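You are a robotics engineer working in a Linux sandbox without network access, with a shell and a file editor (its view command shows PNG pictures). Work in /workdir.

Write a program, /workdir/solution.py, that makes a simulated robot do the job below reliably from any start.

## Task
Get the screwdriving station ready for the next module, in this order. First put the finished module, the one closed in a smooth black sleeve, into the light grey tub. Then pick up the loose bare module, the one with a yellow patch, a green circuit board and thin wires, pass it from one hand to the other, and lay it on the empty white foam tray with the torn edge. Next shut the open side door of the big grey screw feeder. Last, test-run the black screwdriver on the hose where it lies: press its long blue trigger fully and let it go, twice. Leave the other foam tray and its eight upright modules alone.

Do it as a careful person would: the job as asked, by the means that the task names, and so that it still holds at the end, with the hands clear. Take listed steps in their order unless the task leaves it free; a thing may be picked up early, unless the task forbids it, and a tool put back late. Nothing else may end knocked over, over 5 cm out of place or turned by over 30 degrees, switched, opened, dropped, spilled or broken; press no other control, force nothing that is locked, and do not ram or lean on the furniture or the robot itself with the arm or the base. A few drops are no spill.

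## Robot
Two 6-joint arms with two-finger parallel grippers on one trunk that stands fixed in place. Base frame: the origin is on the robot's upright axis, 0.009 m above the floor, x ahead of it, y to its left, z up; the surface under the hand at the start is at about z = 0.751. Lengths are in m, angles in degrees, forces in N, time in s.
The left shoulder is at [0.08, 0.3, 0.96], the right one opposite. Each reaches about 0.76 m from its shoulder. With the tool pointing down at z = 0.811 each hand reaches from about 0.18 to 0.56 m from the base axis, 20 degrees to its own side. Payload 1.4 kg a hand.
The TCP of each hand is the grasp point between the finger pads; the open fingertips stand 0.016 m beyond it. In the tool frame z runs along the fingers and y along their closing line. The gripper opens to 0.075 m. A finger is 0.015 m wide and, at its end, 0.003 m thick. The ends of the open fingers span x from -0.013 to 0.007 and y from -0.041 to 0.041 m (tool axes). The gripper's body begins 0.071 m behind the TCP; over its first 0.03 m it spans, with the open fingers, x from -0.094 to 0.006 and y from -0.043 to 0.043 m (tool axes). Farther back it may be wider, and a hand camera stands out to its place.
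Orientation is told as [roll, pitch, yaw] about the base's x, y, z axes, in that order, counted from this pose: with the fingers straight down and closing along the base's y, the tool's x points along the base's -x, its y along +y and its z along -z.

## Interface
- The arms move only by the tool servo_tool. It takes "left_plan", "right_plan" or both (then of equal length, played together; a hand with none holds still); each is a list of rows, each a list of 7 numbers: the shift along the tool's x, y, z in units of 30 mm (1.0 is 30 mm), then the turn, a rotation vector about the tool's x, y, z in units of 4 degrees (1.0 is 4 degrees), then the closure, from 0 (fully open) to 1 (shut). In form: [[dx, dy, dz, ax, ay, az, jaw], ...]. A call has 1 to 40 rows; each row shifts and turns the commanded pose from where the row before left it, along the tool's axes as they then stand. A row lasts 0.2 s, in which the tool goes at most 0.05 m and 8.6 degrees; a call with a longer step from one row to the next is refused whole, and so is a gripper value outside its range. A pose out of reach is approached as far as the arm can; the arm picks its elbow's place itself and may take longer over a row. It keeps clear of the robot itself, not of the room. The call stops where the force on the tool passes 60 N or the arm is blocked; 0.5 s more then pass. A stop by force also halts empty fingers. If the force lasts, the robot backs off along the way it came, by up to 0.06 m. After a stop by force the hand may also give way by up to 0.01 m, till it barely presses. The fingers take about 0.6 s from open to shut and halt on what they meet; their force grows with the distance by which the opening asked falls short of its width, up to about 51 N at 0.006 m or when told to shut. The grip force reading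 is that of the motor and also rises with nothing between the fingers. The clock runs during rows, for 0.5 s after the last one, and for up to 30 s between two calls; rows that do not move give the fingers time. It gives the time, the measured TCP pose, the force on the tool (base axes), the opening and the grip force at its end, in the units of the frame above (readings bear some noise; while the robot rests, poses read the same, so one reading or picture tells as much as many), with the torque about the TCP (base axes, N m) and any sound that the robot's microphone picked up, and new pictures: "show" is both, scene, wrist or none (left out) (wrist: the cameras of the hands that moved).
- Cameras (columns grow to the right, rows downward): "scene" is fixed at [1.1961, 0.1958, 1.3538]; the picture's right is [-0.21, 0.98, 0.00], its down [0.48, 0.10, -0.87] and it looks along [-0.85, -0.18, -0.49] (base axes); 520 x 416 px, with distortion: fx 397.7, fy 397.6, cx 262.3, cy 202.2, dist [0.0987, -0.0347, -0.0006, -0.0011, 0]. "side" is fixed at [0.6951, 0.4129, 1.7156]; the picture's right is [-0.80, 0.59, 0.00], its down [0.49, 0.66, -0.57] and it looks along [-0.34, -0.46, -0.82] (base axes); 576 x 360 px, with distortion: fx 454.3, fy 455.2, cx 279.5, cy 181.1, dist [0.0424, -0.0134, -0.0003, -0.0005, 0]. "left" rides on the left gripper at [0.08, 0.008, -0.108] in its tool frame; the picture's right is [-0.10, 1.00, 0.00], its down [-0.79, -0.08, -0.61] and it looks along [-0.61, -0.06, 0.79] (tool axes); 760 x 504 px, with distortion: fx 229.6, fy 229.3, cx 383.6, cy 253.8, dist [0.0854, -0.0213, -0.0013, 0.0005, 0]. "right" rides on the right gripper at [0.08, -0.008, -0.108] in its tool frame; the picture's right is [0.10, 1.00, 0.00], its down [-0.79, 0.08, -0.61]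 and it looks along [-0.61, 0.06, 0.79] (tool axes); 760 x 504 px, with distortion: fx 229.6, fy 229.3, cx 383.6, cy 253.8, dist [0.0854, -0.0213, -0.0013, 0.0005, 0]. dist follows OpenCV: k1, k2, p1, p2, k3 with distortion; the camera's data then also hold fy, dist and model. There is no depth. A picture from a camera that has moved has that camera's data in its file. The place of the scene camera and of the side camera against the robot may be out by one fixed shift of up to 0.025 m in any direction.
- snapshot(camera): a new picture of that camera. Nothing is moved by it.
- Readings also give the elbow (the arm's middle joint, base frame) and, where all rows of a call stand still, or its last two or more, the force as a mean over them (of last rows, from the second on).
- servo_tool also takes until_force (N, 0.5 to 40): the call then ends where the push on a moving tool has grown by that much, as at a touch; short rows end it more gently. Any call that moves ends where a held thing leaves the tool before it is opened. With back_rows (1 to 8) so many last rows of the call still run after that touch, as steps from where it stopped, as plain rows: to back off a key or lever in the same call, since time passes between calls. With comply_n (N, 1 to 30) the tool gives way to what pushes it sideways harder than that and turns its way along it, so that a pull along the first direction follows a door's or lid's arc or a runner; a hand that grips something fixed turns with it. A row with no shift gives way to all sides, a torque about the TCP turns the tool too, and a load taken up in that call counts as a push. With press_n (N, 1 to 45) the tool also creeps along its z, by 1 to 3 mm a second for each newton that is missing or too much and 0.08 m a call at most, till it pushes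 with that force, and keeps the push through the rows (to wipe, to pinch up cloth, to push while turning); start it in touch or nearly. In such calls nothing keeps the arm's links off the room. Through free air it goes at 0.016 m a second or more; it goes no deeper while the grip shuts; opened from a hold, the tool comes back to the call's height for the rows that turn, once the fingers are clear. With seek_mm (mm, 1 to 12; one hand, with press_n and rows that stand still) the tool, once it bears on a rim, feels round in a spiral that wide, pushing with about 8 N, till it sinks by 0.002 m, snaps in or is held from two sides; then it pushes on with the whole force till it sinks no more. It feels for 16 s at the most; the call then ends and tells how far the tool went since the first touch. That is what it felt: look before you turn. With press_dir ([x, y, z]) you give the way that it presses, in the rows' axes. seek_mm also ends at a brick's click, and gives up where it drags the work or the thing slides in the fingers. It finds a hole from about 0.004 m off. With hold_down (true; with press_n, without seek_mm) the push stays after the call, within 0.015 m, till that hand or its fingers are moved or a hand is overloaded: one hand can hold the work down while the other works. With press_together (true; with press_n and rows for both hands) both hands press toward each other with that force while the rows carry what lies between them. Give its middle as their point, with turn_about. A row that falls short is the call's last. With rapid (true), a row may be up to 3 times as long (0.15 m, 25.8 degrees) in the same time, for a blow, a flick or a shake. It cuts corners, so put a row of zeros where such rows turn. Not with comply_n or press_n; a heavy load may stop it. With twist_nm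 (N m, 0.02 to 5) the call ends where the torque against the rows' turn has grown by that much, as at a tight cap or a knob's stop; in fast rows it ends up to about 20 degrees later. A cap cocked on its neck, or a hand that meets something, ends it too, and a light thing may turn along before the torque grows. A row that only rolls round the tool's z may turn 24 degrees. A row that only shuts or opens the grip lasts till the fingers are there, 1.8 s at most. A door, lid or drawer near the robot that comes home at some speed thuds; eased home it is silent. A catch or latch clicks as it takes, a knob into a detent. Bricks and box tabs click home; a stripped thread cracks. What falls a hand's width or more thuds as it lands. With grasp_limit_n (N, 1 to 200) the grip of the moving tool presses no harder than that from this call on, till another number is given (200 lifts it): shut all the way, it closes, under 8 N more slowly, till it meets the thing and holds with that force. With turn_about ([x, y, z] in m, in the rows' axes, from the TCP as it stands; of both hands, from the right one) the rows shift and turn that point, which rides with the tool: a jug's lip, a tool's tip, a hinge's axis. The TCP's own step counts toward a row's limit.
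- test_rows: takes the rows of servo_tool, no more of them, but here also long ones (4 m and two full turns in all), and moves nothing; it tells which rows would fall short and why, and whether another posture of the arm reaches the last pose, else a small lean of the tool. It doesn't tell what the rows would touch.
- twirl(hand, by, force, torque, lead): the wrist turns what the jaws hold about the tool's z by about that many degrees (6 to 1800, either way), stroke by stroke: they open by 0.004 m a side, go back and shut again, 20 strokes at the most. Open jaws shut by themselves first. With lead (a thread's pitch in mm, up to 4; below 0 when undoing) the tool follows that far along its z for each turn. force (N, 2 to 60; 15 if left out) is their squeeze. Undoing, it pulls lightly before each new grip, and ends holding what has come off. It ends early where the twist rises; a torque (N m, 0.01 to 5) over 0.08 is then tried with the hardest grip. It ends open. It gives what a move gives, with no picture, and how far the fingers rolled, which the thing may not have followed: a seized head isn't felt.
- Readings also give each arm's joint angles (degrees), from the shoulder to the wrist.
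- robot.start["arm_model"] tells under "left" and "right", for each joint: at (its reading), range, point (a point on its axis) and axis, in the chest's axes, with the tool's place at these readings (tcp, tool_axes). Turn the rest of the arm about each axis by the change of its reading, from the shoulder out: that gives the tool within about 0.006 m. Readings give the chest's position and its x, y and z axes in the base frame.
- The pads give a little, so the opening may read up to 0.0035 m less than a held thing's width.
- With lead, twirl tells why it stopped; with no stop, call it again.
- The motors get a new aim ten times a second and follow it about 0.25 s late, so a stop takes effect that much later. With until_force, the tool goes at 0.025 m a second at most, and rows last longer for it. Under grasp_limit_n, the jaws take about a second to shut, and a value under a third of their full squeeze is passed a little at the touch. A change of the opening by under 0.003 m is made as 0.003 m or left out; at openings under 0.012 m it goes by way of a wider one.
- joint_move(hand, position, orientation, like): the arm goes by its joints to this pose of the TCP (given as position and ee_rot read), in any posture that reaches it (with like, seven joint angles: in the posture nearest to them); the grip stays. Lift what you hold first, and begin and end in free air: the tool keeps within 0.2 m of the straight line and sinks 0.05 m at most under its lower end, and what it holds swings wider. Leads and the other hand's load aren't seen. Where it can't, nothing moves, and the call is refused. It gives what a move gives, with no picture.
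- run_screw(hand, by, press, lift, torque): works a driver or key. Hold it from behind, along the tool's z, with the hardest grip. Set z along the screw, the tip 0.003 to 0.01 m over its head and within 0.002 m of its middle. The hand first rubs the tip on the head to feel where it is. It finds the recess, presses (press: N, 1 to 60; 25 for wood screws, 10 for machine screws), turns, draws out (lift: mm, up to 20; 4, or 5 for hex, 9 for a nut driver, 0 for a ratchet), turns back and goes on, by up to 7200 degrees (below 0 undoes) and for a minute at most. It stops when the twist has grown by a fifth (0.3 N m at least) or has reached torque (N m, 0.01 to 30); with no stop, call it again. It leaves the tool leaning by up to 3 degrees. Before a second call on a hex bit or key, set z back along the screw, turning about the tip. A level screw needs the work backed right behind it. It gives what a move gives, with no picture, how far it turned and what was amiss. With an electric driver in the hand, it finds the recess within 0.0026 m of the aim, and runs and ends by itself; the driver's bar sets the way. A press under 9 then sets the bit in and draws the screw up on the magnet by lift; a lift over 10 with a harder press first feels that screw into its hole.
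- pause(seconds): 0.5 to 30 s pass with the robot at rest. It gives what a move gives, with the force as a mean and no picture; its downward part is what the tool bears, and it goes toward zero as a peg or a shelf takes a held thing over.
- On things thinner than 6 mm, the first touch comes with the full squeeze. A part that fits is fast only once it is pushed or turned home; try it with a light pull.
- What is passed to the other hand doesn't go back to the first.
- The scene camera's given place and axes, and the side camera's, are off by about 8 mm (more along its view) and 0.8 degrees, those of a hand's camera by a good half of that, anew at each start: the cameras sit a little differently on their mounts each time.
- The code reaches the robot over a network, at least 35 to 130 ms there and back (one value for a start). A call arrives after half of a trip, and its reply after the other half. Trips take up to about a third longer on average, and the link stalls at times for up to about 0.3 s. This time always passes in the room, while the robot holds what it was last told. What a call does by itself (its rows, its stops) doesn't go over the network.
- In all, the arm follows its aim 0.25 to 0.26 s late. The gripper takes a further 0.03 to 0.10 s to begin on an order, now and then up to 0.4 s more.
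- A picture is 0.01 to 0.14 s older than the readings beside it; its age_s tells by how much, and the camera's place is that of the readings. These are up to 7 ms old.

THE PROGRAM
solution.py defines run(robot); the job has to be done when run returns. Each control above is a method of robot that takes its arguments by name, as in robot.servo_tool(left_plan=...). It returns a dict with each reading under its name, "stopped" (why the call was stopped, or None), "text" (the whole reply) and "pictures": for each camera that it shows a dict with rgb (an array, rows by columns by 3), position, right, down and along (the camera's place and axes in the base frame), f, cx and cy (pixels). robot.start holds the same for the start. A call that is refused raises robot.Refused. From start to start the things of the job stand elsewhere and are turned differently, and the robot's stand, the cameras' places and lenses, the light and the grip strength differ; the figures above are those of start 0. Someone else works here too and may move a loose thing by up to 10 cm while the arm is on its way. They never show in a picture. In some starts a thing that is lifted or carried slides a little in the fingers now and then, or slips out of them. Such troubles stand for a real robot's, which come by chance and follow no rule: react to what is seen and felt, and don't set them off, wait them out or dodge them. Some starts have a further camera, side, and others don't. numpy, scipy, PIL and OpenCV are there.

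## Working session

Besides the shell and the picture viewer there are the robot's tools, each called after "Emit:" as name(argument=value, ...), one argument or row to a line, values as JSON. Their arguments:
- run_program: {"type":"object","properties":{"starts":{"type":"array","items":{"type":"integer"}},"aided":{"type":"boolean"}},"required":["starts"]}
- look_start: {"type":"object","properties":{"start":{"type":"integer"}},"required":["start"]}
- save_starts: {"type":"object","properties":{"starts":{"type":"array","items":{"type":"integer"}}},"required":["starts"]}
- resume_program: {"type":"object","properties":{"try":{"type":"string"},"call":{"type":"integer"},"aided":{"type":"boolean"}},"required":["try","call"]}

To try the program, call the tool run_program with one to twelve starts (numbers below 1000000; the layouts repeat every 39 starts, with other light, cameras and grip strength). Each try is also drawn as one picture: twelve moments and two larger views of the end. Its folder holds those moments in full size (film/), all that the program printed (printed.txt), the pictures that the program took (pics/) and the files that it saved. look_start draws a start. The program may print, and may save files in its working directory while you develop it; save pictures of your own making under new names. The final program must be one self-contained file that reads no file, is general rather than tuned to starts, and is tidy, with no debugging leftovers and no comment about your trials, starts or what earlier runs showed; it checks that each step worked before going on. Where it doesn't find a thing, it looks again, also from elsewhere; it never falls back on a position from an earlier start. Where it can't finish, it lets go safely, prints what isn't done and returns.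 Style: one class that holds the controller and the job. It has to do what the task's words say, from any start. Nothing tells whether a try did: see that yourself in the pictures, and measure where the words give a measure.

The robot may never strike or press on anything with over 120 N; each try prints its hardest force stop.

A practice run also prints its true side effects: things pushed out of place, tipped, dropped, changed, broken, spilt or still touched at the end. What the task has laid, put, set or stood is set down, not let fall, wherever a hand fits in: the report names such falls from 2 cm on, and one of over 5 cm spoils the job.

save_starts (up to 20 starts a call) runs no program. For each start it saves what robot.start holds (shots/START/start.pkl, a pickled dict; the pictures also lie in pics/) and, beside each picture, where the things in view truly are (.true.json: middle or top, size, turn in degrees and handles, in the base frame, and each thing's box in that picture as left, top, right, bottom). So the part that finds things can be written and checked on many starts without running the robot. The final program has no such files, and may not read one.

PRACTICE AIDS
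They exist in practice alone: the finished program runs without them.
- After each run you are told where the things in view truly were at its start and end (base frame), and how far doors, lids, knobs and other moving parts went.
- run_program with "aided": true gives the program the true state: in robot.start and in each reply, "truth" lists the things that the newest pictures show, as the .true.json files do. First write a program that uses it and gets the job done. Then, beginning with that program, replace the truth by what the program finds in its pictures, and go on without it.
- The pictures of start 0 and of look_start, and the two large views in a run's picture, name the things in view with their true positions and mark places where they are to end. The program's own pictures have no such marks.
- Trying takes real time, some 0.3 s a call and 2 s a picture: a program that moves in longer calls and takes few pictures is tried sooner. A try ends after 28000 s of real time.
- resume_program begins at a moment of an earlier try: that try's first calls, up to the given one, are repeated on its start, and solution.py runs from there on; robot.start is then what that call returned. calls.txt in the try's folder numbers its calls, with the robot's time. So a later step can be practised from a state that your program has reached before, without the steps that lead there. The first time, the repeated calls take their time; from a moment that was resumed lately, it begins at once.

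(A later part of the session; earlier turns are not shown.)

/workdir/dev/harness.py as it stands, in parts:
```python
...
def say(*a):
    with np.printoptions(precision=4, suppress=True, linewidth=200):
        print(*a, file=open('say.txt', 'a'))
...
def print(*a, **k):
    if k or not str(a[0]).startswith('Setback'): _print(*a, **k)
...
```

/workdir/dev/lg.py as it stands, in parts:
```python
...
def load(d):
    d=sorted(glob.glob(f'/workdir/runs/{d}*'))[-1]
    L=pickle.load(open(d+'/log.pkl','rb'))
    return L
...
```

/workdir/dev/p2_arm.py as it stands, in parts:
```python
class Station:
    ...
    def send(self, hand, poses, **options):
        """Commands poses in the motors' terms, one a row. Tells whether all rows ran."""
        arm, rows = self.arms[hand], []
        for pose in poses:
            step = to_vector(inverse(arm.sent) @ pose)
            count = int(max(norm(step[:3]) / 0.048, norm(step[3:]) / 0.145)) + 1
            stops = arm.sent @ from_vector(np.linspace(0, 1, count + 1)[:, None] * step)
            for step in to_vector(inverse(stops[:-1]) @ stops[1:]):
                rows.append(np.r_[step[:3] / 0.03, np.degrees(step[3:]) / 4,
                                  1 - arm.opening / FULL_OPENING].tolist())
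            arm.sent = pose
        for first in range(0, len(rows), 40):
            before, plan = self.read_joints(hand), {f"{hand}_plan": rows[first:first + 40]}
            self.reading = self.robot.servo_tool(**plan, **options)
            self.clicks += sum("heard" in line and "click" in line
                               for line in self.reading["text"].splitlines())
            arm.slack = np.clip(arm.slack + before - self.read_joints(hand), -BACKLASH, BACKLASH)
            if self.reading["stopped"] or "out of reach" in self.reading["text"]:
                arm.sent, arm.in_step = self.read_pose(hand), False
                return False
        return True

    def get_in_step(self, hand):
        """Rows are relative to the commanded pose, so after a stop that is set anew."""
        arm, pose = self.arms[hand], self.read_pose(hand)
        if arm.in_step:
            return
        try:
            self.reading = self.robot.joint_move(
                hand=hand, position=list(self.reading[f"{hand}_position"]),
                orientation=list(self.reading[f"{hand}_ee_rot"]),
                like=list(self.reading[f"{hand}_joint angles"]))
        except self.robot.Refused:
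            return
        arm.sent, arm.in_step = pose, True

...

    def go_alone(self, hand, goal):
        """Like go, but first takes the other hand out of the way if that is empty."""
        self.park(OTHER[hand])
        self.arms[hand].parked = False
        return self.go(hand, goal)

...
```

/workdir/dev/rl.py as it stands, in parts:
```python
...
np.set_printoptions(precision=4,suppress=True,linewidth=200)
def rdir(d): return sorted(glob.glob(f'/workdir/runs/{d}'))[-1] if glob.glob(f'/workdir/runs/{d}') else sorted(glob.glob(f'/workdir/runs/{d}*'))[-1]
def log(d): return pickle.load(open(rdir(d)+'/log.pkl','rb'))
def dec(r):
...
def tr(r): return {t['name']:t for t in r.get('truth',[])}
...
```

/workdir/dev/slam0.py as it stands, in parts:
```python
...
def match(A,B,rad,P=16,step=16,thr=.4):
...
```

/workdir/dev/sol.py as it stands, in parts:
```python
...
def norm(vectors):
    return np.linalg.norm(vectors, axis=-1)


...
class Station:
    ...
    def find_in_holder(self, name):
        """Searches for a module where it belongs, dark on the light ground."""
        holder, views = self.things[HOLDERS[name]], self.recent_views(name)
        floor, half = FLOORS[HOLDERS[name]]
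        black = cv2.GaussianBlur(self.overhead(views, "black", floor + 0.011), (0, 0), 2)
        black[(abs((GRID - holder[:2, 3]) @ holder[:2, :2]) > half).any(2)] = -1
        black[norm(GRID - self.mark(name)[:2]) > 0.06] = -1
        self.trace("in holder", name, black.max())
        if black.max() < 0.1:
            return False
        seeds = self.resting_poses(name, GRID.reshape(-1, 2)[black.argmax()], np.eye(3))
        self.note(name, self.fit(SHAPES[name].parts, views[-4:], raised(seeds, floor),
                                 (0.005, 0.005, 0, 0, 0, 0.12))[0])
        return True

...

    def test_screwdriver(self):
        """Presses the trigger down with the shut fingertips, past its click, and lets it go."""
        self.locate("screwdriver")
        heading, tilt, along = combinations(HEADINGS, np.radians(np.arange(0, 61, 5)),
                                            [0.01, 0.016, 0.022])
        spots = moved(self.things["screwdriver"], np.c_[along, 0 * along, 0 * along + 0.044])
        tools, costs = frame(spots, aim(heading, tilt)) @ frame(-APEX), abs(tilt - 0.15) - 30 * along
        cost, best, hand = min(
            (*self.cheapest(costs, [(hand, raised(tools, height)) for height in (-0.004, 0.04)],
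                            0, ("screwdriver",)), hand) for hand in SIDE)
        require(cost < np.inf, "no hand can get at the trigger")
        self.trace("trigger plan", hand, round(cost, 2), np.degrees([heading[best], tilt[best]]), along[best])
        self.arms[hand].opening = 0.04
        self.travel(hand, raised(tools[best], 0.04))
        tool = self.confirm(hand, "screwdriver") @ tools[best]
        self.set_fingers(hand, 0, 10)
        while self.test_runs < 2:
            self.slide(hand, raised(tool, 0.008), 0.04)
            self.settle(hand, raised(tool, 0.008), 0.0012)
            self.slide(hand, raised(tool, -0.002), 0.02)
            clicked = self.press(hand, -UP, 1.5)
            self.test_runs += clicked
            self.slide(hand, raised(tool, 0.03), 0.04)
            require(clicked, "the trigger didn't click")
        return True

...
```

Emit:
run_program(
  starts=[1,2,4,11],
  aided=true,
)

```text
start 1: the program ran to its end; ended at 279 s after 149 calls; force stops 0; side effects: none; picture: runs/012_start1/film.png
truly, at the start (base frame, m): sleeved module middle [0.339, -0.131, 0.775], turned -66.0 degrees; pass tub middle [0.397, 0.166, 0.783], turned 99.0 degrees; electronics module middle [0.336, 0.046, 0.775], turned 109.0 degrees; torn foam tray middle [0.619, 0.021, 0.773], turned 151.0 degrees; separator door middle [0.599, -0.26, 0.98], turned to 36.6 degrees (shut 0.0, open 110.0); screwdriver trigger middle [0.41, -0.302, 0.809], turned to -0.0 degrees (shut 0.0, open 3.0); screwdriver direction switch middle [0.357, -0.333, 0.806], slid to -0.004 (shut -0.004, open 0.004); auto-feed screwdriver middle [0.456, -0.256, 0.788], turned -146.0 degrees; clear screw tube middle [0.471, -0.304, 0.829]; screwdriver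 hose bundle middle [0.463, -0.429, 0.774]; round sticker middle [0.597, 0.123, 0.766], turned -26.0 degrees; tape strip middle [0.544, 0.064, 0.766], turned -97.0 degrees; feeder power switch middle [0.539, -0.431, 1.081], turned to 24.0 degrees (shut -24.0, open 24.0); vibration dial middle [0.572, -0.364, 1.074], turned to 0.0 degrees (shut -110.0, open 110.0); screw feeder middle [0.672, -0.421, 0.916], turned -180.0 degrees; counter reset button middle [0.607, -0.426, 1.068], slid to -0.0 (shut 0.0, open 0.002)
truly, at the end (base frame, m): sleeved module middle [0.399, 0.167, 0.778], turned 12.0 degrees; pass tub middle [0.397, 0.166, 0.783], turned 99.0 degrees; electronics module middle [0.621, 0.026, 0.787], turned 32.0 degrees; torn foam tray middle [0.619, 0.021, 0.773], turned 151.0 degrees; separator door middle [0.587, -0.298, 0.98], turned to 0.0 degrees (shut 0.0, open 110.0); screwdriver trigger middle [0.41, -0.302, 0.809], turned to -0.0 degrees (shut 0.0, open 3.0); screwdriver direction switch middle [0.357, -0.333, 0.806], slid to -0.004 (shut -0.004, open 0.004); screwdriver hose bundle middle [0.463, -0.429, 0.774]; feeder power switch middle [0.539, -0.431, 1.081], turned to 24.0 degrees (shut -24.0, open 24.0); clear screw tube middle [0.471, -0.304, 0.829]; auto-feed screwdriver middle [0.456, -0.256, 0.788], turned -146.0 degrees; vibration dial middle [0.572, -0.364, 1.074], turned to -0.0 degrees (shut -110.0, open 110.0); counter reset button middle [0.607, -0.426, 1.068], slid to -0.0 (shut 0.0, open 0.002); screw feeder middle [0.672, -0.421, 0.916], turned -180.0 degrees
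truly, parts that move: separator door turns from 0 (shut) to 110 (open) degrees: 36.6 at the start, -0 to 36.6 on the way, 0 at the end; screwdriver trigger turns from 0 (shut) to 3 (open) degrees: -0 at the start, -0 to 3.4 on the way, -0 at the end; screwdriver direction switch slides from -4 (shut) to 4 (open) mm: -4 at the start, -4 to -4 on the way, -4 at the end; feeder power switch turns from -24 (shut) to 24 (open) degrees: 24 at the start, 24 to 24 on the way, 24 at the end; vibration dial turns from -110 (shut) to 110 (open) degrees: 0 at the start, 0 to 0 on the way, -0 at the end; counter reset button slides from 0 (shut) to 2 (open) mm: -0 at the start, -0 to -0 on the way, -0 at the end; manual feed button slides from 0 (shut) to 2 (open) mm: -0 at the start, -0 to -0 on the way, -0 at the end; change bit button slides from 0 (shut) to 2 (open) mm: -0 at the start, -0 to -0 on the way, -0 at the end
The job is done.

start 2: the program ran to its end; ended at 538 s after 318 calls; force stops 8, the hardest at 64 N; side effects: none; picture: runs/012_start2/film.png
truly, at the start (base frame, m): sleeved module middle [0.483, -0.072, 0.777], turned -20.0 degrees; pass tub middle [0.293, 0.131, 0.786], turned 162.0 degrees; electronics module middle [0.343, -0.021, 0.777], turned 115.0 degrees; torn foam tray middle [0.539, 0.148, 0.776], turned 20.0 degrees; separator door middle [0.754, 0.037, 0.983], turned to 45.6 degrees (shut 0.0, open 110.0); screwdriver trigger middle [0.655, -0.139, 0.811], turned to -0.0 degrees (shut 0.0, open 3.0); round sticker middle [0.477, 0.29, 0.769], turned 20.0 degrees; tape strip middle [0.483, 0.211, 0.769], turned -50.0 degrees; screwdriver direction switch middle [0.641, -0.198, 0.808], slid to -0.004 (shut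 -0.004, open 0.004); auto-feed screwdriver middle [0.654, -0.073, 0.79], turned -100.0 degrees; clear screw tube middle [0.699, -0.096, 0.831]; screwdriver hose bundle middle [0.767, -0.184, 0.776]; reject tub middle [0.339, 0.684, 0.786], turned -46.0 degrees
truly, at the end (base frame, m): sleeved module middle [0.293, 0.136, 0.781], turned 80.0 degrees; pass tub middle [0.293, 0.131, 0.786], turned 162.0 degrees; electronics module middle [0.54, 0.165, 0.792], turned 18.0 degrees; torn foam tray middle [0.539, 0.148, 0.776], turned 20.0 degrees; separator door middle [0.775, -0.007, 0.983], turned to 0.0 degrees (shut 0.0, open 110.0); screwdriver trigger middle [0.655, -0.139, 0.811], turned to -0.0 degrees (shut 0.0, open 3.0); module holder middle [0.096, 0.634, 0.784], turned -47.0 degrees; reject tub middle [0.339, 0.684, 0.786], turned -46.0 degrees; round sticker middle [0.477, 0.29, 0.769], turned 20.0 degrees; module tester middle [0.188, 0.842, 0.811], turned -50.0 degrees; tape strip middle [0.483, 0.211, 0.769], turned -50.0 degrees; tester lid middle [0.211, 0.919, 0.913], turned to 105.0 degrees (shut 0.0, open 105.0)
truly, parts that move: separator door turns from 0 (shut) to 110 (open) degrees: 45.6 at the start, 0 to 45.6 on the way, 0 at the end; screwdriver trigger turns from 0 (shut) to 3 (open) degrees: -0 at the start, -0 to 3.4 on the way, -0 at the end; screwdriver direction switch slides from -4 (shut) to 4 (open) mm: -4 at the start, -4 to -4 on the way, -4 at the end; tester power switch turns from -24 (shut) to 24 (open) degrees: -24 at the start, -24 to -24 on the way, -24 at the end; test button slides from 0 (shut) to 2 (open) mm: -0 at the start, -0 to -0 on the way, -0 at the end; tester spring pins slides from 0 (shut) to 5 (open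) mm: -0 at the start, -0 to -0 on the way, -0 at the end; tester lid turns from 0 (shut) to 105 (open) degrees: 105 at the start, 105 to 105 on the way, 105 at the end; vibration dial turns from -110 (shut) to 110 (open) degrees: 0 at the start, 0 to 0 on the way, 0 at the end
The job is done.

start 4: the program ran to its end; ended at 298 s after 155 calls; force stops 0; side effects: none; picture: runs/012_start4/film.png
truly, at the start (base frame, m): sleeved module middle [0.425, -0.183, 0.776], turned -61.0 degrees; pass tub middle [0.625, 0.095, 0.786], turned -157.0 degrees; electronics module middle [0.459, -0.074, 0.776], turned 150.0 degrees; torn foam tray middle [0.704, -0.127, 0.775], turned -95.0 degrees; separator door middle [0.702, -0.278, 0.982], turned to 48.1 degrees (shut 0.0, open 110.0); screwdriver trigger middle [0.51, -0.347, 0.81], turned to -0.0 degrees (shut 0.0, open 3.0); screwdriver direction switch middle [0.46, -0.382, 0.807], slid to -0.004 (shut -0.004, open 0.004); auto-feed screwdriver middle [0.552, -0.296, 0.789], turned -141.0 degrees; clear screw tube middle [0.571, -0.343, 0.83]; screwdriver hose bundle middle [0.573, -0.453, 0.775]; vibration dial middle [0.677, -0.394, 1.076], turned to 0.0 degrees (shut -110.0, open 110.0); tape strip middle [0.613, 0.03, 0.768], turned -92.0 degrees; module holder middle [0.602, 0.603, 0.783], turned -88.0 degrees; screw feeder middle [0.782, -0.442, 0.918], turned -175.0 degrees; manual feed button middle [0.806, -0.313, 0.826], slid to -0.0 (shut 0.0, open 0.002); change bit button middle [0.804, -0.313, 0.8], slid to -0.0 (shut 0.0, open 0.002)
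truly, at the end (base frame, m): sleeved module middle [0.629, 0.091, 0.781], turned -69.0 degrees; pass tub middle [0.629, 0.096, 0.786], turned -156.0 degrees; electronics module middle [0.718, -0.125, 0.79], turned -11.0 degrees; torn foam tray middle [0.704, -0.127, 0.775], turned -95.0 degrees; separator door middle [0.687, -0.327, 0.982], turned to 0.0 degrees (shut 0.0, open 110.0); screwdriver trigger middle [0.51, -0.347, 0.81], turned to -0.0 degrees (shut 0.0, open 3.0); screwdriver direction switch middle [0.46, -0.382, 0.807], slid to -0.004 (shut -0.004, open 0.004); auto-feed screwdriver middle [0.552, -0.296, 0.789], turned -141.0 degrees; clear screw tube middle [0.571, -0.343, 0.831]; screwdriver hose bundle middle [0.573, -0.453, 0.775]
truly, parts that move: separator door turns from 0 (shut) to 110 (open) degrees: 48.1 at the start, 0 to 48.1 on the way, 0 at the end; screwdriver trigger turns from 0 (shut) to 3 (open) degrees: -0 at the start, -0 to 3.4 on the way, -0 at the end; screwdriver direction switch slides from -4 (shut) to 4 (open) mm: -4 at the start, -4 to -4 on the way, -4 at the end; vibration dial turns from -110 (shut) to 110 (open) degrees: 0 at the start, 0 to 0 on the way, -0 at the end; manual feed button slides from 0 (shut) to 2 (open) mm: -0 at the start, -0 to -0 on the way, -0 at the end; change bit button slides from 0 (shut) to 2 (open) mm: -0 at the start, -0 to -0 on the way, -0 at the end; feeder power switch turns from -24 (shut) to 24 (open) degrees: 24 at the start, 24 to 24 on the way, 24 at the end; hopper lid turns from 0 (shut) to 108 (open) degrees: -0 at the start, -0 to -0 on the way, -0 at the end
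The job is done.

start 11: the program ran to its end; ended at 335 s after 175 calls; force stops 0; side effects: none; picture: runs/012_start11/film.png
truly, at the start (base frame, m): sleeved module middle [0.451, 0.128, 0.777], turned -22.0 degrees; pass tub middle [0.445, 0.386, 0.786], turned -31.0 degrees; electronics module middle [0.488, 0.237, 0.777], turned 32.0 degrees; torn foam tray middle [0.668, 0.49, 0.775], turned -5.0 degrees; separator door middle [0.726, 0.227, 0.982], turned to 44.6 degrees (shut 0.0, open 110.0); screwdriver trigger middle [0.621, 0.055, 0.811], turned to -0.0 degrees (shut 0.0, open 3.0); round sticker middle [0.458, 0.49, 0.769], turned 18.0 degrees; auto-feed screwdriver middle [0.622, 0.121, 0.79], turned -102.0 degrees; clear screw tube middle [0.666, 0.096, 0.831]; screwdriver direction switch middle [0.605, -0.004, 0.808], slid to -0.004 (shut -0.004, open 0.004); manual feed button middle [0.829, 0.269, 0.826], slid to -0.0 (shut 0.0, open 0.002); change bit button middle [0.827, 0.268, 0.8], slid to -0.0 (shut 0.0, open 0.002)
truly, at the end (base frame, m): sleeved module middle [0.447, 0.391, 0.781], turned 60.0 degrees; pass tub middle [0.445, 0.386, 0.786], turned -31.0 degrees; electronics module middle [0.672, 0.503, 0.791], turned 5.0 degrees; torn foam tray middle [0.668, 0.49, 0.775], turned -5.0 degrees; separator door middle [0.745, 0.183, 0.982], turned to 0.0 degrees (shut 0.0, open 110.0); screwdriver trigger middle [0.621, 0.055, 0.811], turned to -0.0 degrees (shut 0.0, open 3.0); round sticker middle [0.458, 0.49, 0.769], turned 18.0 degrees; module holder middle [0.089, 0.847, 0.784], turned -49.0 degrees
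truly, parts that move: separator door turns from 0 (shut) to 110 (open) degrees: 44.6 at the start, 0 to 44.6 on the way, 0 at the end; screwdriver trigger turns from 0 (shut) to 3 (open) degrees: -0 at the start, -0 to 3.4 on the way, -0 at the end; screwdriver direction switch slides from -4 (shut) to 4 (open) mm: -4 at the start, -4 to -4 on the way, -4 at the end; manual feed button slides from 0 (shut) to 2 (open) mm: -0 at the start, -0 to -0 on the way, -0 at the end; change bit button slides from 0 (shut) to 2 (open) mm: -0 at the start, -0 to -0 on the way, -0 at the end; vibration dial turns from -110 (shut) to 110 (open) degrees: 0 at the start, 0 to 0 on the way, -0 at the end; hopper lid turns from 0 (shut) to 108 (open) degrees: -0 at the start, -0 to -0 on the way, -0 at the end; feeder power switch turns from -24 (shut) to 24 (open) degrees: 24 at the start, 24 to 24 on the way, 24 at the end
The job is done.
```

```bash
cd /workdir/dev; cat > rev.py <<'E'
from rl import *
import re
for d in sys.argv[1:]:
  for D in sorted(glob.glob(f'/workdir/runs/{d}')):
    L=pickle.load(open(D+'/log.pkl','rb'));print('==',os.path.basename(D));last='';ev=[];vals={}
    for l in open(D+'/say.txt'):
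        if l[0]=='[': last=l.split(']')[0][1:]
        if '!!' in l or 'REFUSED' in l or 'nudge' in l: ev.append(f'{last}:{l.strip()[:110]}')
        m=re.match(r'\s+(confirm \w+|in holder \w+|holding|in hand|door|grip) (?:module |left |right )?([-\d.]+)(?: ([-\d.]+))?',l)
        if m: vals.setdefault(m[1].replace('confirm ','c.').replace('in holder ','h.')[:7],[]).append(('%.0f'%(float(m[2])*1000) if m[1]=='grip' else '%.2g'%float(m[2]))+('/%.0f'%float(m[3]) if m[1][0]=='c' else '/%.2f'%float(l.split()[4]) if m[1]=='door' else ''))
    print('  ','; '.join(k+' '+','.join(v[:8]) for k,v in vals.items()))
    for e in ev[:12]: print('  ',e)
    T={};o=[]
    for i,(n,r,kw,st) in enumerate(L):
        st=[s for s in st if s not in('g','call','send','follow','persist','work','main','run','go','go_alone')];tag=f'{i}:'+'>'.join(st[-3:])
        if n in('servo_tool','joint_move') and 'refused' not in r:
            h=kw.get('hand') or ('left' if 'left_plan' in kw else 'right')
            heard=[l[7:] for l in r['text'].splitlines() if l.startswith('heard')]
            if r['stopped'] or 'out of reach' in r['text']: o.append(f"{tag} {h[0]} STOP {str(r['stopped'])[:50]}")
            elif norm(r[h+'_force'])>16 and 'lean' not in st: o.append(f"{tag} {h[0]} F{norm(r[h+'_force']):.0f}")
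            if heard and not('lean' in st and 'test_screwdriver' in st): o.append(f'{tag} {heard}')
        for k,t in tr(r).items():
            if k in T and 'module' not in k and 'door' not in k and 'trigger' not in k and norm(np.subtract(t['centre'],T[k]))>.0025: o.append(f"{tag} {k} moved {norm(np.subtract(t['centre'],T[k]))*1000:.0f}");T[k]=t['centre']
            T.setdefault(k,t['centre'])
    print('  ',' | '.join(o[:14]))
E
python3 rev.py '012*'
```

```text
== 012_start1
   c.sleev 0.77/0; grip 32,35,3,35; c.tub 0.86/3; h.sleev 0.59; c.bare 0.66/1,0.5/3; h.bare -1,0.6; holding 0.58,0.71; in hand 0.92,0.87; c.tray 0.94/7; door 36/0.55,3/0.95; c.screw 0.92/3
   117:shut_door l F27 | 117:shut_door ['click']
== 012_start11
   c.sleev 0.79/0; grip 33,21,2,35; c.tub 0.85/1; h.sleev 0.64; c.bare -0.83/26,0.9/2,0.88/1,0.58/2; h.bare -1,-1,-1,0.68; holding 0.71,0.71; in hand 0.88,0.86; c.tray 0.85/2; door 43/0.67,3/0.85; c.screw 0.71/5
   58 v21 t105:[58 v21 t105] nudge_toward bare module right
   58 v21 t105:!! the bare module is not where it was None
   64 v24 t120:[64 v24 t120] nudge_toward bare module right
   38:locate>look_at plastic crumb moved 31 | 129:confirm>look>take_view plastic crumb moved 31 | 135:locate>look_at plastic crumb moved 31 | 143:shut_door ['click']
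== 012_start2
   c.sleev 0.84/1; grip 33,2,35; c.tub 0.9/1; h.sleev 0.61; c.bare 0.32/4,0.35/4,0.34/4,0.42/3; h.bare -1,-1,-1,0.67; holding 0.55,0.85; in hand 0.76,0.62; c.tray 0.88/3; door 43/0.66,94/1966.41,6/0.85,5/0.96,6/0.93,6/0.95,5/0.93,4/0.96; c.screw 0.76/3
   64 v22 t121:!! the bare module is not where it was None
   71 v25 t138:!! the bare module is not where it was None
   77 v28 t148:!! the bare module is not where it was None
   125:shut_door ['click'] | 161:shut_door l F43 | 162:shut_door>settle l STOP stopped in row 2 (left hand): the force on the too | 187:shut_door l F39 | 188:shut_door>settle l STOP stopped in row 2 (left hand): the force on the too | 203:shut_door>press>lean l STOP stopped in row 2 (left hand): the force on the too | 213:shut_door l F46 | 214:shut_door>settle l STOP stopped in row 2 (left hand): the force on the too | 214:shut_door>settle screw hopper moved 3 | 239:shut_door l F48 | 240:shut_door>settle l STOP stopped in row 2 (left hand): the force on the too | 255:shut_door>press>lean l STOP stopped in row 2 (left hand): the force on the too | 265:shut_door l F42 | 266:shut_door>settle l STOP stopped in row 2 (left hand): the force on the too
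== 012_start4
   c.sleev 0.89/2; grip 34,2,34; c.tub 0.84/8; h.sleev 0.53; c.bare 0.57/4; holding 0.63,0.52; in hand 0.88,0.82; c.tray 0.92/4; h.bare 0.79; door 44/0.64,1/0.62; c.screw 0.92/3
   59:lay_down>set_fingers>hold_still pass tub moved 4 | 101:shut_door>see_door>look_at plastic crumb moved 31 | 107:shut_door ['click']
```

```bash
cd /workdir/dev && wc -l p*.py x3.py && cat mk.sh ed.py x3.py && cat p1_head.py
```

```text
  268 p1_head.py
  372 p2_arm.py
  219 p3_cal.py
  286 p4_see.py
  464 p5_job.py
   15 x3.py
 1624 total
#!/bin/bash
# mk.sh experiment.py : builds ../solution.py with harness ; mk.sh : builds final
cd /workdir/dev
cat p?_*.py > sol.py
if [ -n "$1" ]; then cat sol.py harness.py $1 > ../solution.py; else cp sol.py ../solution.py; fi
python3 -m py_compile ../solution.py
def sub(f,a,b,n=1):
    s=open(f).read(); assert a in s,(f,a); open(f,'w').write(s.replace(a,b,n))
def between(f,a,b,new):
    s=open(f).read(); i=s.index(a); j=s.index(b,i+1) if b else len(s); open(f,'w').write(s[:i]+new+s[j:])
def main(st, rec):
    def trace(*a):
        if a[0] != 'cand' or a[-1] > .8: say('  ', *a)
    st.trace = trace
    def wrap(name):
        f = getattr(st, name)
        def g(*a, **k):
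            say(f'[{len(rec.log) - 1} v{len(st.views)} t{st.reading["clock"]:.0f}]', name, *[x for x in a if isinstance(x, str)])
            try: return f(*a, **k)
            except RuntimeError as e:
                if not hasattr(e, 'said'): say('  !!', e, st.reading['stopped']); e.said = 1
                raise
        setattr(st, name, g)
    for n in 'locate pick lay_down nudge_toward hand_over shut_door test_screwdriver finish'.split(): wrap(n)
    st.work()
"""Gets the screwdriving station ready for the next module.

The arms first calibrate themselves: the hand cameras' pictures are matched on the mottled bench
mat, which gives the joints' true offsets, the cameras' mounts and the bench's height. Things are
then found by fitting simple shapes to the pictures, and every move is checked against them.
Lengths are in m and angles in radians unless a name or comment says degrees.
"""
from itertools import product
from types import SimpleNamespace

import cv2
import numpy as np
from scipy.spatial.transform import Rotation

SIDE = {"left": 1, "right": -1}
OTHER = {"left": "right", "right": "left"}
FINGERS_DOWN = np.diag([-1.0, 1.0, -1.0])
UP = np.array([0.0, 0.0, 1.0])
FULL_OPENING = 0.075
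JOINT_FRICTION = np.radians([0.25, 0.5, 0.38, 0.22, 0.3, 0.25])
BACKLASH = np.radians([0.12, 0.04, 0.02, 0, 0.07, 0.04])
JOINT_STIFFNESS = np.array([80, 80, 80, 10, 10, 10])
HEADINGS = np.radians(np.arange(0, 360, 10))
SKEWS = np.radians([0, -8, 8, -16, 16, -24, 24])
HOVER = 0.046
WORKPLACE_RADIUS = 0.68

# The bench is mapped on a grid of this pitch.
PITCH = 0.002
GRID = np.dstack(np.meshgrid(np.arange(0.04, 0.94, PITCH), np.arange(-0.56, 0.78, PITCH)))

# One finger's outline near its tip as its own camera sees it (tool frame, y from the pad).
FINGER_OUTLINE = np.array([[6.5, 9.3, -14.4], [6.5, 6.2, -0.5], [6.5, 2.8, 15.6], [6.2, 0, 15.4],
                           [-3.7, 0, 15.6], [-21.8, 0, -6.3]]) / 1000
FINGERTIP = np.array([0.0065, 0.0015, 0.016])
APEX = FINGERTIP * (1, 0, 1)
PAD = np.array([0, 0, 0.009])


def turn(axis, angle):
    """Rotation matrices about a coordinate axis (0, 1, 2); the angle may be an array."""
    angle = np.asarray(angle, float)
    i, j = (axis + 1) % 3, (axis + 2) % 3
    matrix = np.zeros(angle.shape + (3, 3))
    matrix[..., axis, axis] = 1
    matrix[..., i, i] = matrix[..., j, j] = np.cos(angle)
    matrix[..., j, i] = np.sin(angle)
    matrix[..., i, j] = -np.sin(angle)
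    return matrix


def frame(position=(0, 0, 0), axes=np.eye(3)):
    """4 x 4 poses from positions and rotation matrices."""
    position = np.asarray(position, float)
    pose = np.zeros(np.broadcast_shapes(position.shape[:-1], axes.shape[:-2]) + (4, 4))
    pose[..., :3, :3], pose[..., :3, 3], pose[..., 3, 3] = axes, position, 1
    return pose


def from_vector(vector):
    return frame(vector[..., :3], Rotation.from_rotvec(vector[..., 3:]).as_matrix())


def to_vector(pose):
    angles = Rotation.from_matrix(pose[..., :3, :3]).as_rotvec()
    return np.concatenate([pose[..., :3, 3], angles], -1)


def inverse(pose):
    return np.linalg.inv(pose)


def moved(pose, points):
    """Points given in the frame of a pose (or of several), in its parent frame."""
    return np.asarray(points) @ np.swapaxes(pose[..., :3, :3], -1, -2) + pose[..., None, :3, 3]


def norm(vectors):
    return np.linalg.norm(vectors, axis=-1)


def bearing(vector):
    return np.arctan2(vector[..., 1], vector[..., 0])


def aim(heading, tilt, roll=0.0):
    """Tool axes with the fingers tilted from straight down toward a heading."""
    return turn(2, heading) @ turn(1, -np.asarray(tilt)) @ turn(2, roll) @ FINGERS_DOWN


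def combinations(*ranges):
    """All combinations of the ranges' values, one array for each range."""
    return [values.ravel() for values in np.meshgrid(*ranges, indexing="ij")]


def masked_blur(image, mask, sigma):
    blurred = cv2.GaussianBlur(image * mask, (0, 0), sigma)
    return blurred / (cv2.GaussianBlur(mask, (0, 0), sigma) + 1e-4)


def surroundings(image, mask):
    """Around each pixel, the mean of a picture where the mask is set."""
    value, weight = (cv2.resize(part, None, fx=0.125, fy=0.125, interpolation=cv2.INTER_AREA)
                     for part in (image * mask, mask))
    overall = (value.sum() + 0.4) / (weight.sum() + 1)
    value, weight = (cv2.GaussianBlur(part, (0, 0), 2.5) for part in (value, weight))
    return cv2.resize((value + 0.02 * overall) / (weight + 0.02), image.shape[::-1])


def peak(score):
    """A score picture's highest value and its place to a part of a pixel; None at the rim."""
    _, best, _, (u, v) = cv2.minMaxLoc(score)
    if not (0 < u < score.shape[1] - 1 and 0 < v < score.shape[0] - 1):
        return best, None
    before = np.array([score[v, u - 1], score[v - 1, u]])
    after = np.array([score[v, u + 1], score[v + 1, u]])
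    return best, (u, v) + 0.5 * (before - after) / (before + after - 2 * best - 1e-9)


def project(view, points):
    """Pixels of base-frame points in a view; far outside the picture if they are out of sight."""
    local = (np.asarray(points) - view.pose[:3, 3]) @ view.pose[:3, :3]
    depth = np.maximum(local[..., 2], 1e-3)
    x, y = local[..., 0] / depth, local[..., 1] / depth
    k1, k2, p1, p2, k3 = view.dist
    r2 = np.minimum(x * x + y * y, 4.2)
    gain, near = 1 + r2 * (k1 + r2 * (k2 + r2 * k3)), r2 < 4.2
    u = x * gain + near * (2 * p1 * x * y + p2 * (r2 + 2 * x * x))
    v = y * gain + near * (2 * p2 * x * y + p1 * (r2 + 2 * y * y))
    return np.clip(np.stack([u, v], -1) * view.focal + view.centre, -2e4, 2e4)


def rays(view, pixels):
    """Unit rays through pixels, in the camera's frame."""
    flat = (np.asarray(pixels, float).reshape(-1, 1, 2) - view.centre) / view.focal
    flat = cv2.undistortPointsIter(flat, np.eye(3), view.dist, None, None, (3, 30, 1e-7))[:, 0]
    ray = np.c_[flat, np.ones(len(flat))]
    return ray / norm(ray)[:, None]


def unproject(view, pixels, height):
    """Where the rays through pixels meet a level plane."""
    ray = rays(view, pixels) @ view.pose[:3, :3].T
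    reach = (height - view.pose[2, 3]) / np.minimum(ray[:, 2:], -1e-3)
    return view.pose[:3, 3] + ray * reach


def sample(image, pixels):
    """Values of a picture at an array of pixels with two leading dimensions; 0 outside it."""
    return cv2.remap(image, pixels.astype(np.float32), None, cv2.INTER_LINEAR)


def block(low, high, pose=np.eye(4)):
    """A box between two corners (mm) in the frame of a pose, as its own pose and half its size."""
    low, high = np.array([low, high]) / 1000
    return pose @ frame((low + high) / 2), (high - low) / 2


def skin(colour, low, high, faces, rounding=(0, 0, 0), weight=1.0, steps=7, least=-1.0):
    """Points on faces (x low, X high, ...) of a rounded box in mm, with their area vectors.

    A thing only counts as found where the evidence of this part's colour is over least.
    """
    low, high, rounding = np.array([low, high, rounding]) / 1000
    counts = np.ceil(steps * np.sqrt((high - low) / (high - low).max())).astype(int) + 1
    points, areas = [], []
    for face in faces:
        axis = "xyz".index(face.lower())
        i, j = (axis + 1) % 3, (axis + 2) % 3
        mesh = np.full((counts[j], counts[i], 3), (high if face.isupper() else low)[axis])
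        mesh[..., i], mesh[..., j] = np.meshgrid(np.linspace(low[i], high[i], counts[i]),
                                                 np.linspace(low[j], high[j], counts[j]))
        core = np.clip(mesh, low + rounding, high - rounding)
        out = (mesh - core) / np.maximum(rounding, 1e-9)
        mesh = core + rounding * out / np.maximum(norm(out), 1)[..., None]
        a, b, c, d = mesh[:-1, :-1], mesh[:-1, 1:], mesh[1:, 1:], mesh[1:, :-1]
        points.append((a + b + c + d).reshape(-1, 3) / 4)
        areas.append(np.cross(c - a, d - b).reshape(-1, 3) * (0.5 if face.isupper() else -0.5))
    return SimpleNamespace(colour=colour, points=np.vstack(points),
                           areas=weight * np.vstack(areas), least=least)


def mat_around(pose, level, radius, slope):
    """A ring of bare mat around a thing, in its frame. The points face outward by the slope,
    so that those behind the thing don't count."""
    outward = turn(2, np.linspace(0, 2 * np.pi, 60, endpoint=False))[:, :, 0]
    points = moved(inverse(pose), np.r_[pose[:2, 3], level] + radius * outward)
    return SimpleNamespace(colour="mat", points=points, areas=(UP + slope * outward) @ pose[:3, :3])


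# The things, each in its own frame and in mm: how it looks, the boxes that it fills, the mark by
# which it is first spotted (colour, place, radius) and the ring of mat around it (radius, slope).
# A module's origin is its middle, with the grey cap toward -x. The feeder's is the foot of the
# front corner beside the door, and the screwdriver's lies under the trigger, nose toward +x.
SHAPES = {
    "sleeved module": SimpleNamespace(
        parts=[skin("dark", (-15.5, -15.5, -7.5), (19, 15.5, 7.5), "XyYzZ", (0, 7, 7), least=0.25),
               skin("light", (-19, -16.7, -8.5), (-15.5, 16.7, 8.5), "xyYzZ", (0, 8, 8), 1.5)],
        boxes=[((-19, -16.5, -8.3), (19, 16.5, 8.3))],
        mark=("solid", (0, 0, 4), 18), ring=(34, 1.2)),
    "bare module": SimpleNamespace(
        parts=[skin("cream", (-22.5, -11.5, 7.5), (-14.5, 13, 7.5), "Z", weight=2.5, least=0.1),
               skin("light", (-31, -16, -8.7), (-27.5, 17.5, 8.7), "xyYzZ", (0, 8, 8)),
               skin("dark", (-27.5, -14.5, -7.5), (-12, 16.5, 7.5), "XYz", (0, 3, 3)),
               skin("dark", (-27.5, -13, 7.5), (-23, 15, 7.5), "Z")],
        boxes=[((-31, -17, -8.7), (-10, 17.5, 8.7)), ((-10, -17, -7.5), (20, -13, 7))],
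        mark=("solid", (-21, 0, 4), 14), ring=(44, 0.8)),
    "tub": SimpleNamespace(
        parts=[skin("light", (-63, -46, 35), (63, 46, 35), "Z", (20, 20, 0), steps=18, least=0.6),
               skin("light", (-60, -43, 0), (60, 43, 35), "xXyY", (18, 18, 0), 0.5)],
        boxes=[((-66, -48, 0), (66, -37, 37)), ((-66, 37, 0), (66, 48, 37)),
               ((-66, -48, 0), (-52, 48, 37)), ((52, -48, 0), (66, 48, 37))],
        mark=("light", (0, 0, 30), 55), ring=(72, 2.5)),
    "tray": SimpleNamespace(
        parts=[skin("light", (-66, -69, 0), (66, 69, 14), "xXyYZ", steps=14, least=0.6)],
        boxes=[((-70, -70, 0), (70, 70, 14))],
        mark=("light", (0, 0, 14), 70), ring=(100, 0.7)),
    "screwdriver": SimpleNamespace(
        parts=[skin("blue", (-32.5, -6, 44), (32.5, 6, 44), "Z", weight=8, steps=18, least=0.2),
               skin("dark", (-80, -18, 3), (66, 18, 39), "yY", (0, 18, 18), least=0.1),
               skin("dark", (90, -16, 5), (140, 16, 37), "yYZ", (0, 16, 16), 0.5),
               skin("light", (-90, -23, 0), (-83, 23, 38), "xZ", weight=0.5),
               skin("light", (-66, -4, 41), (-54, 4, 41), "Z", weight=3, steps=4),
               skin("light", (70, -12, 40), (87, 30, 40), "Z")],
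        boxes=[((-95, -26, 0), (40, 30, 44)), ((20, -24, 0), (208, 56, 46)),
               ((-20, -45, 0), (30, -25, 72)), ((30, -58, 0), (190, -25, 92))],
        mark=("blue", (0, 0, 44), 20), ring=None),
    "feeder": SimpleNamespace(
        parts=[skin("yellow", (0, -117, 113), (0, -32, 163), "x", weight=3, steps=12, least=0.3),
               skin("navy", (174, 0, 238), (305, 0, 288), "Y", weight=2, steps=14),
               skin("solid", (0, -236, 0), (325, 0, 60), "xY", steps=16, least=0.3)],
        boxes=[((-5, -241, 0), (350, 3, 305)), ((10, -230, 300), (350, -30, 335))],
        mark=("yellow", (0, -75, 138), 35), ring=None),
}

# Where each module belongs, and there the height of the floor and half its usable size.
HOLDERS = {"sleeved module": "tub", "bare module": "tray"}
FLOORS = {"tub": (0.004, (0.052, 0.034)), "tray": (0.014, (0.056, 0.056))}

# The feeder's door: its hinge on the feeder, and its sweep, leaf and knob about that hinge.
HINGE = frame((0.157, 0.003, 0))
DOOR_SWEEP = ((-124, 0, 164), (0, 124, 262))
DOOR_BOXES = [((-124, -5, 164), (3, -2, 262)), ((-116, -2, 218), (-100, 13, 234))]
KNOB = skin("dot", (-114, 4, 220), (-102, 14, 232), "xXyYzZ", (6, 5, 6), steps=3)

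# Where the fingers may close on a module: point (mm), closing axis, width (mm) and reluctance.
BY_HEAD = ((-20.5, 0, 0), 1, 34, 0.0)
BY_BOARD = ((2, -15.3, 0), 1, 2, 0.0)
GRIPS = {"sleeved module": [((1, 0, 0), 1, 31, 0.0), ((0, -4, 0), 0, 38, 0.8)],
         "bare module": [BY_HEAD, ((-21, 2, 0), 0, 20, 0.3)]}


def corners(name):
    """The corners of a thing's boxes in its own frame."""
    return np.array([corner for box in SHAPES[name].boxes for corner in product(*zip(*box))]) / 1000


def raised(poses, height=HOVER):
    return frame(UP * height) @ poses


def drawn_back(poses, length):
    return poses @ frame(-UP * length)


def require(condition, setback):
    if not condition:
        raise RuntimeError(setback)
```

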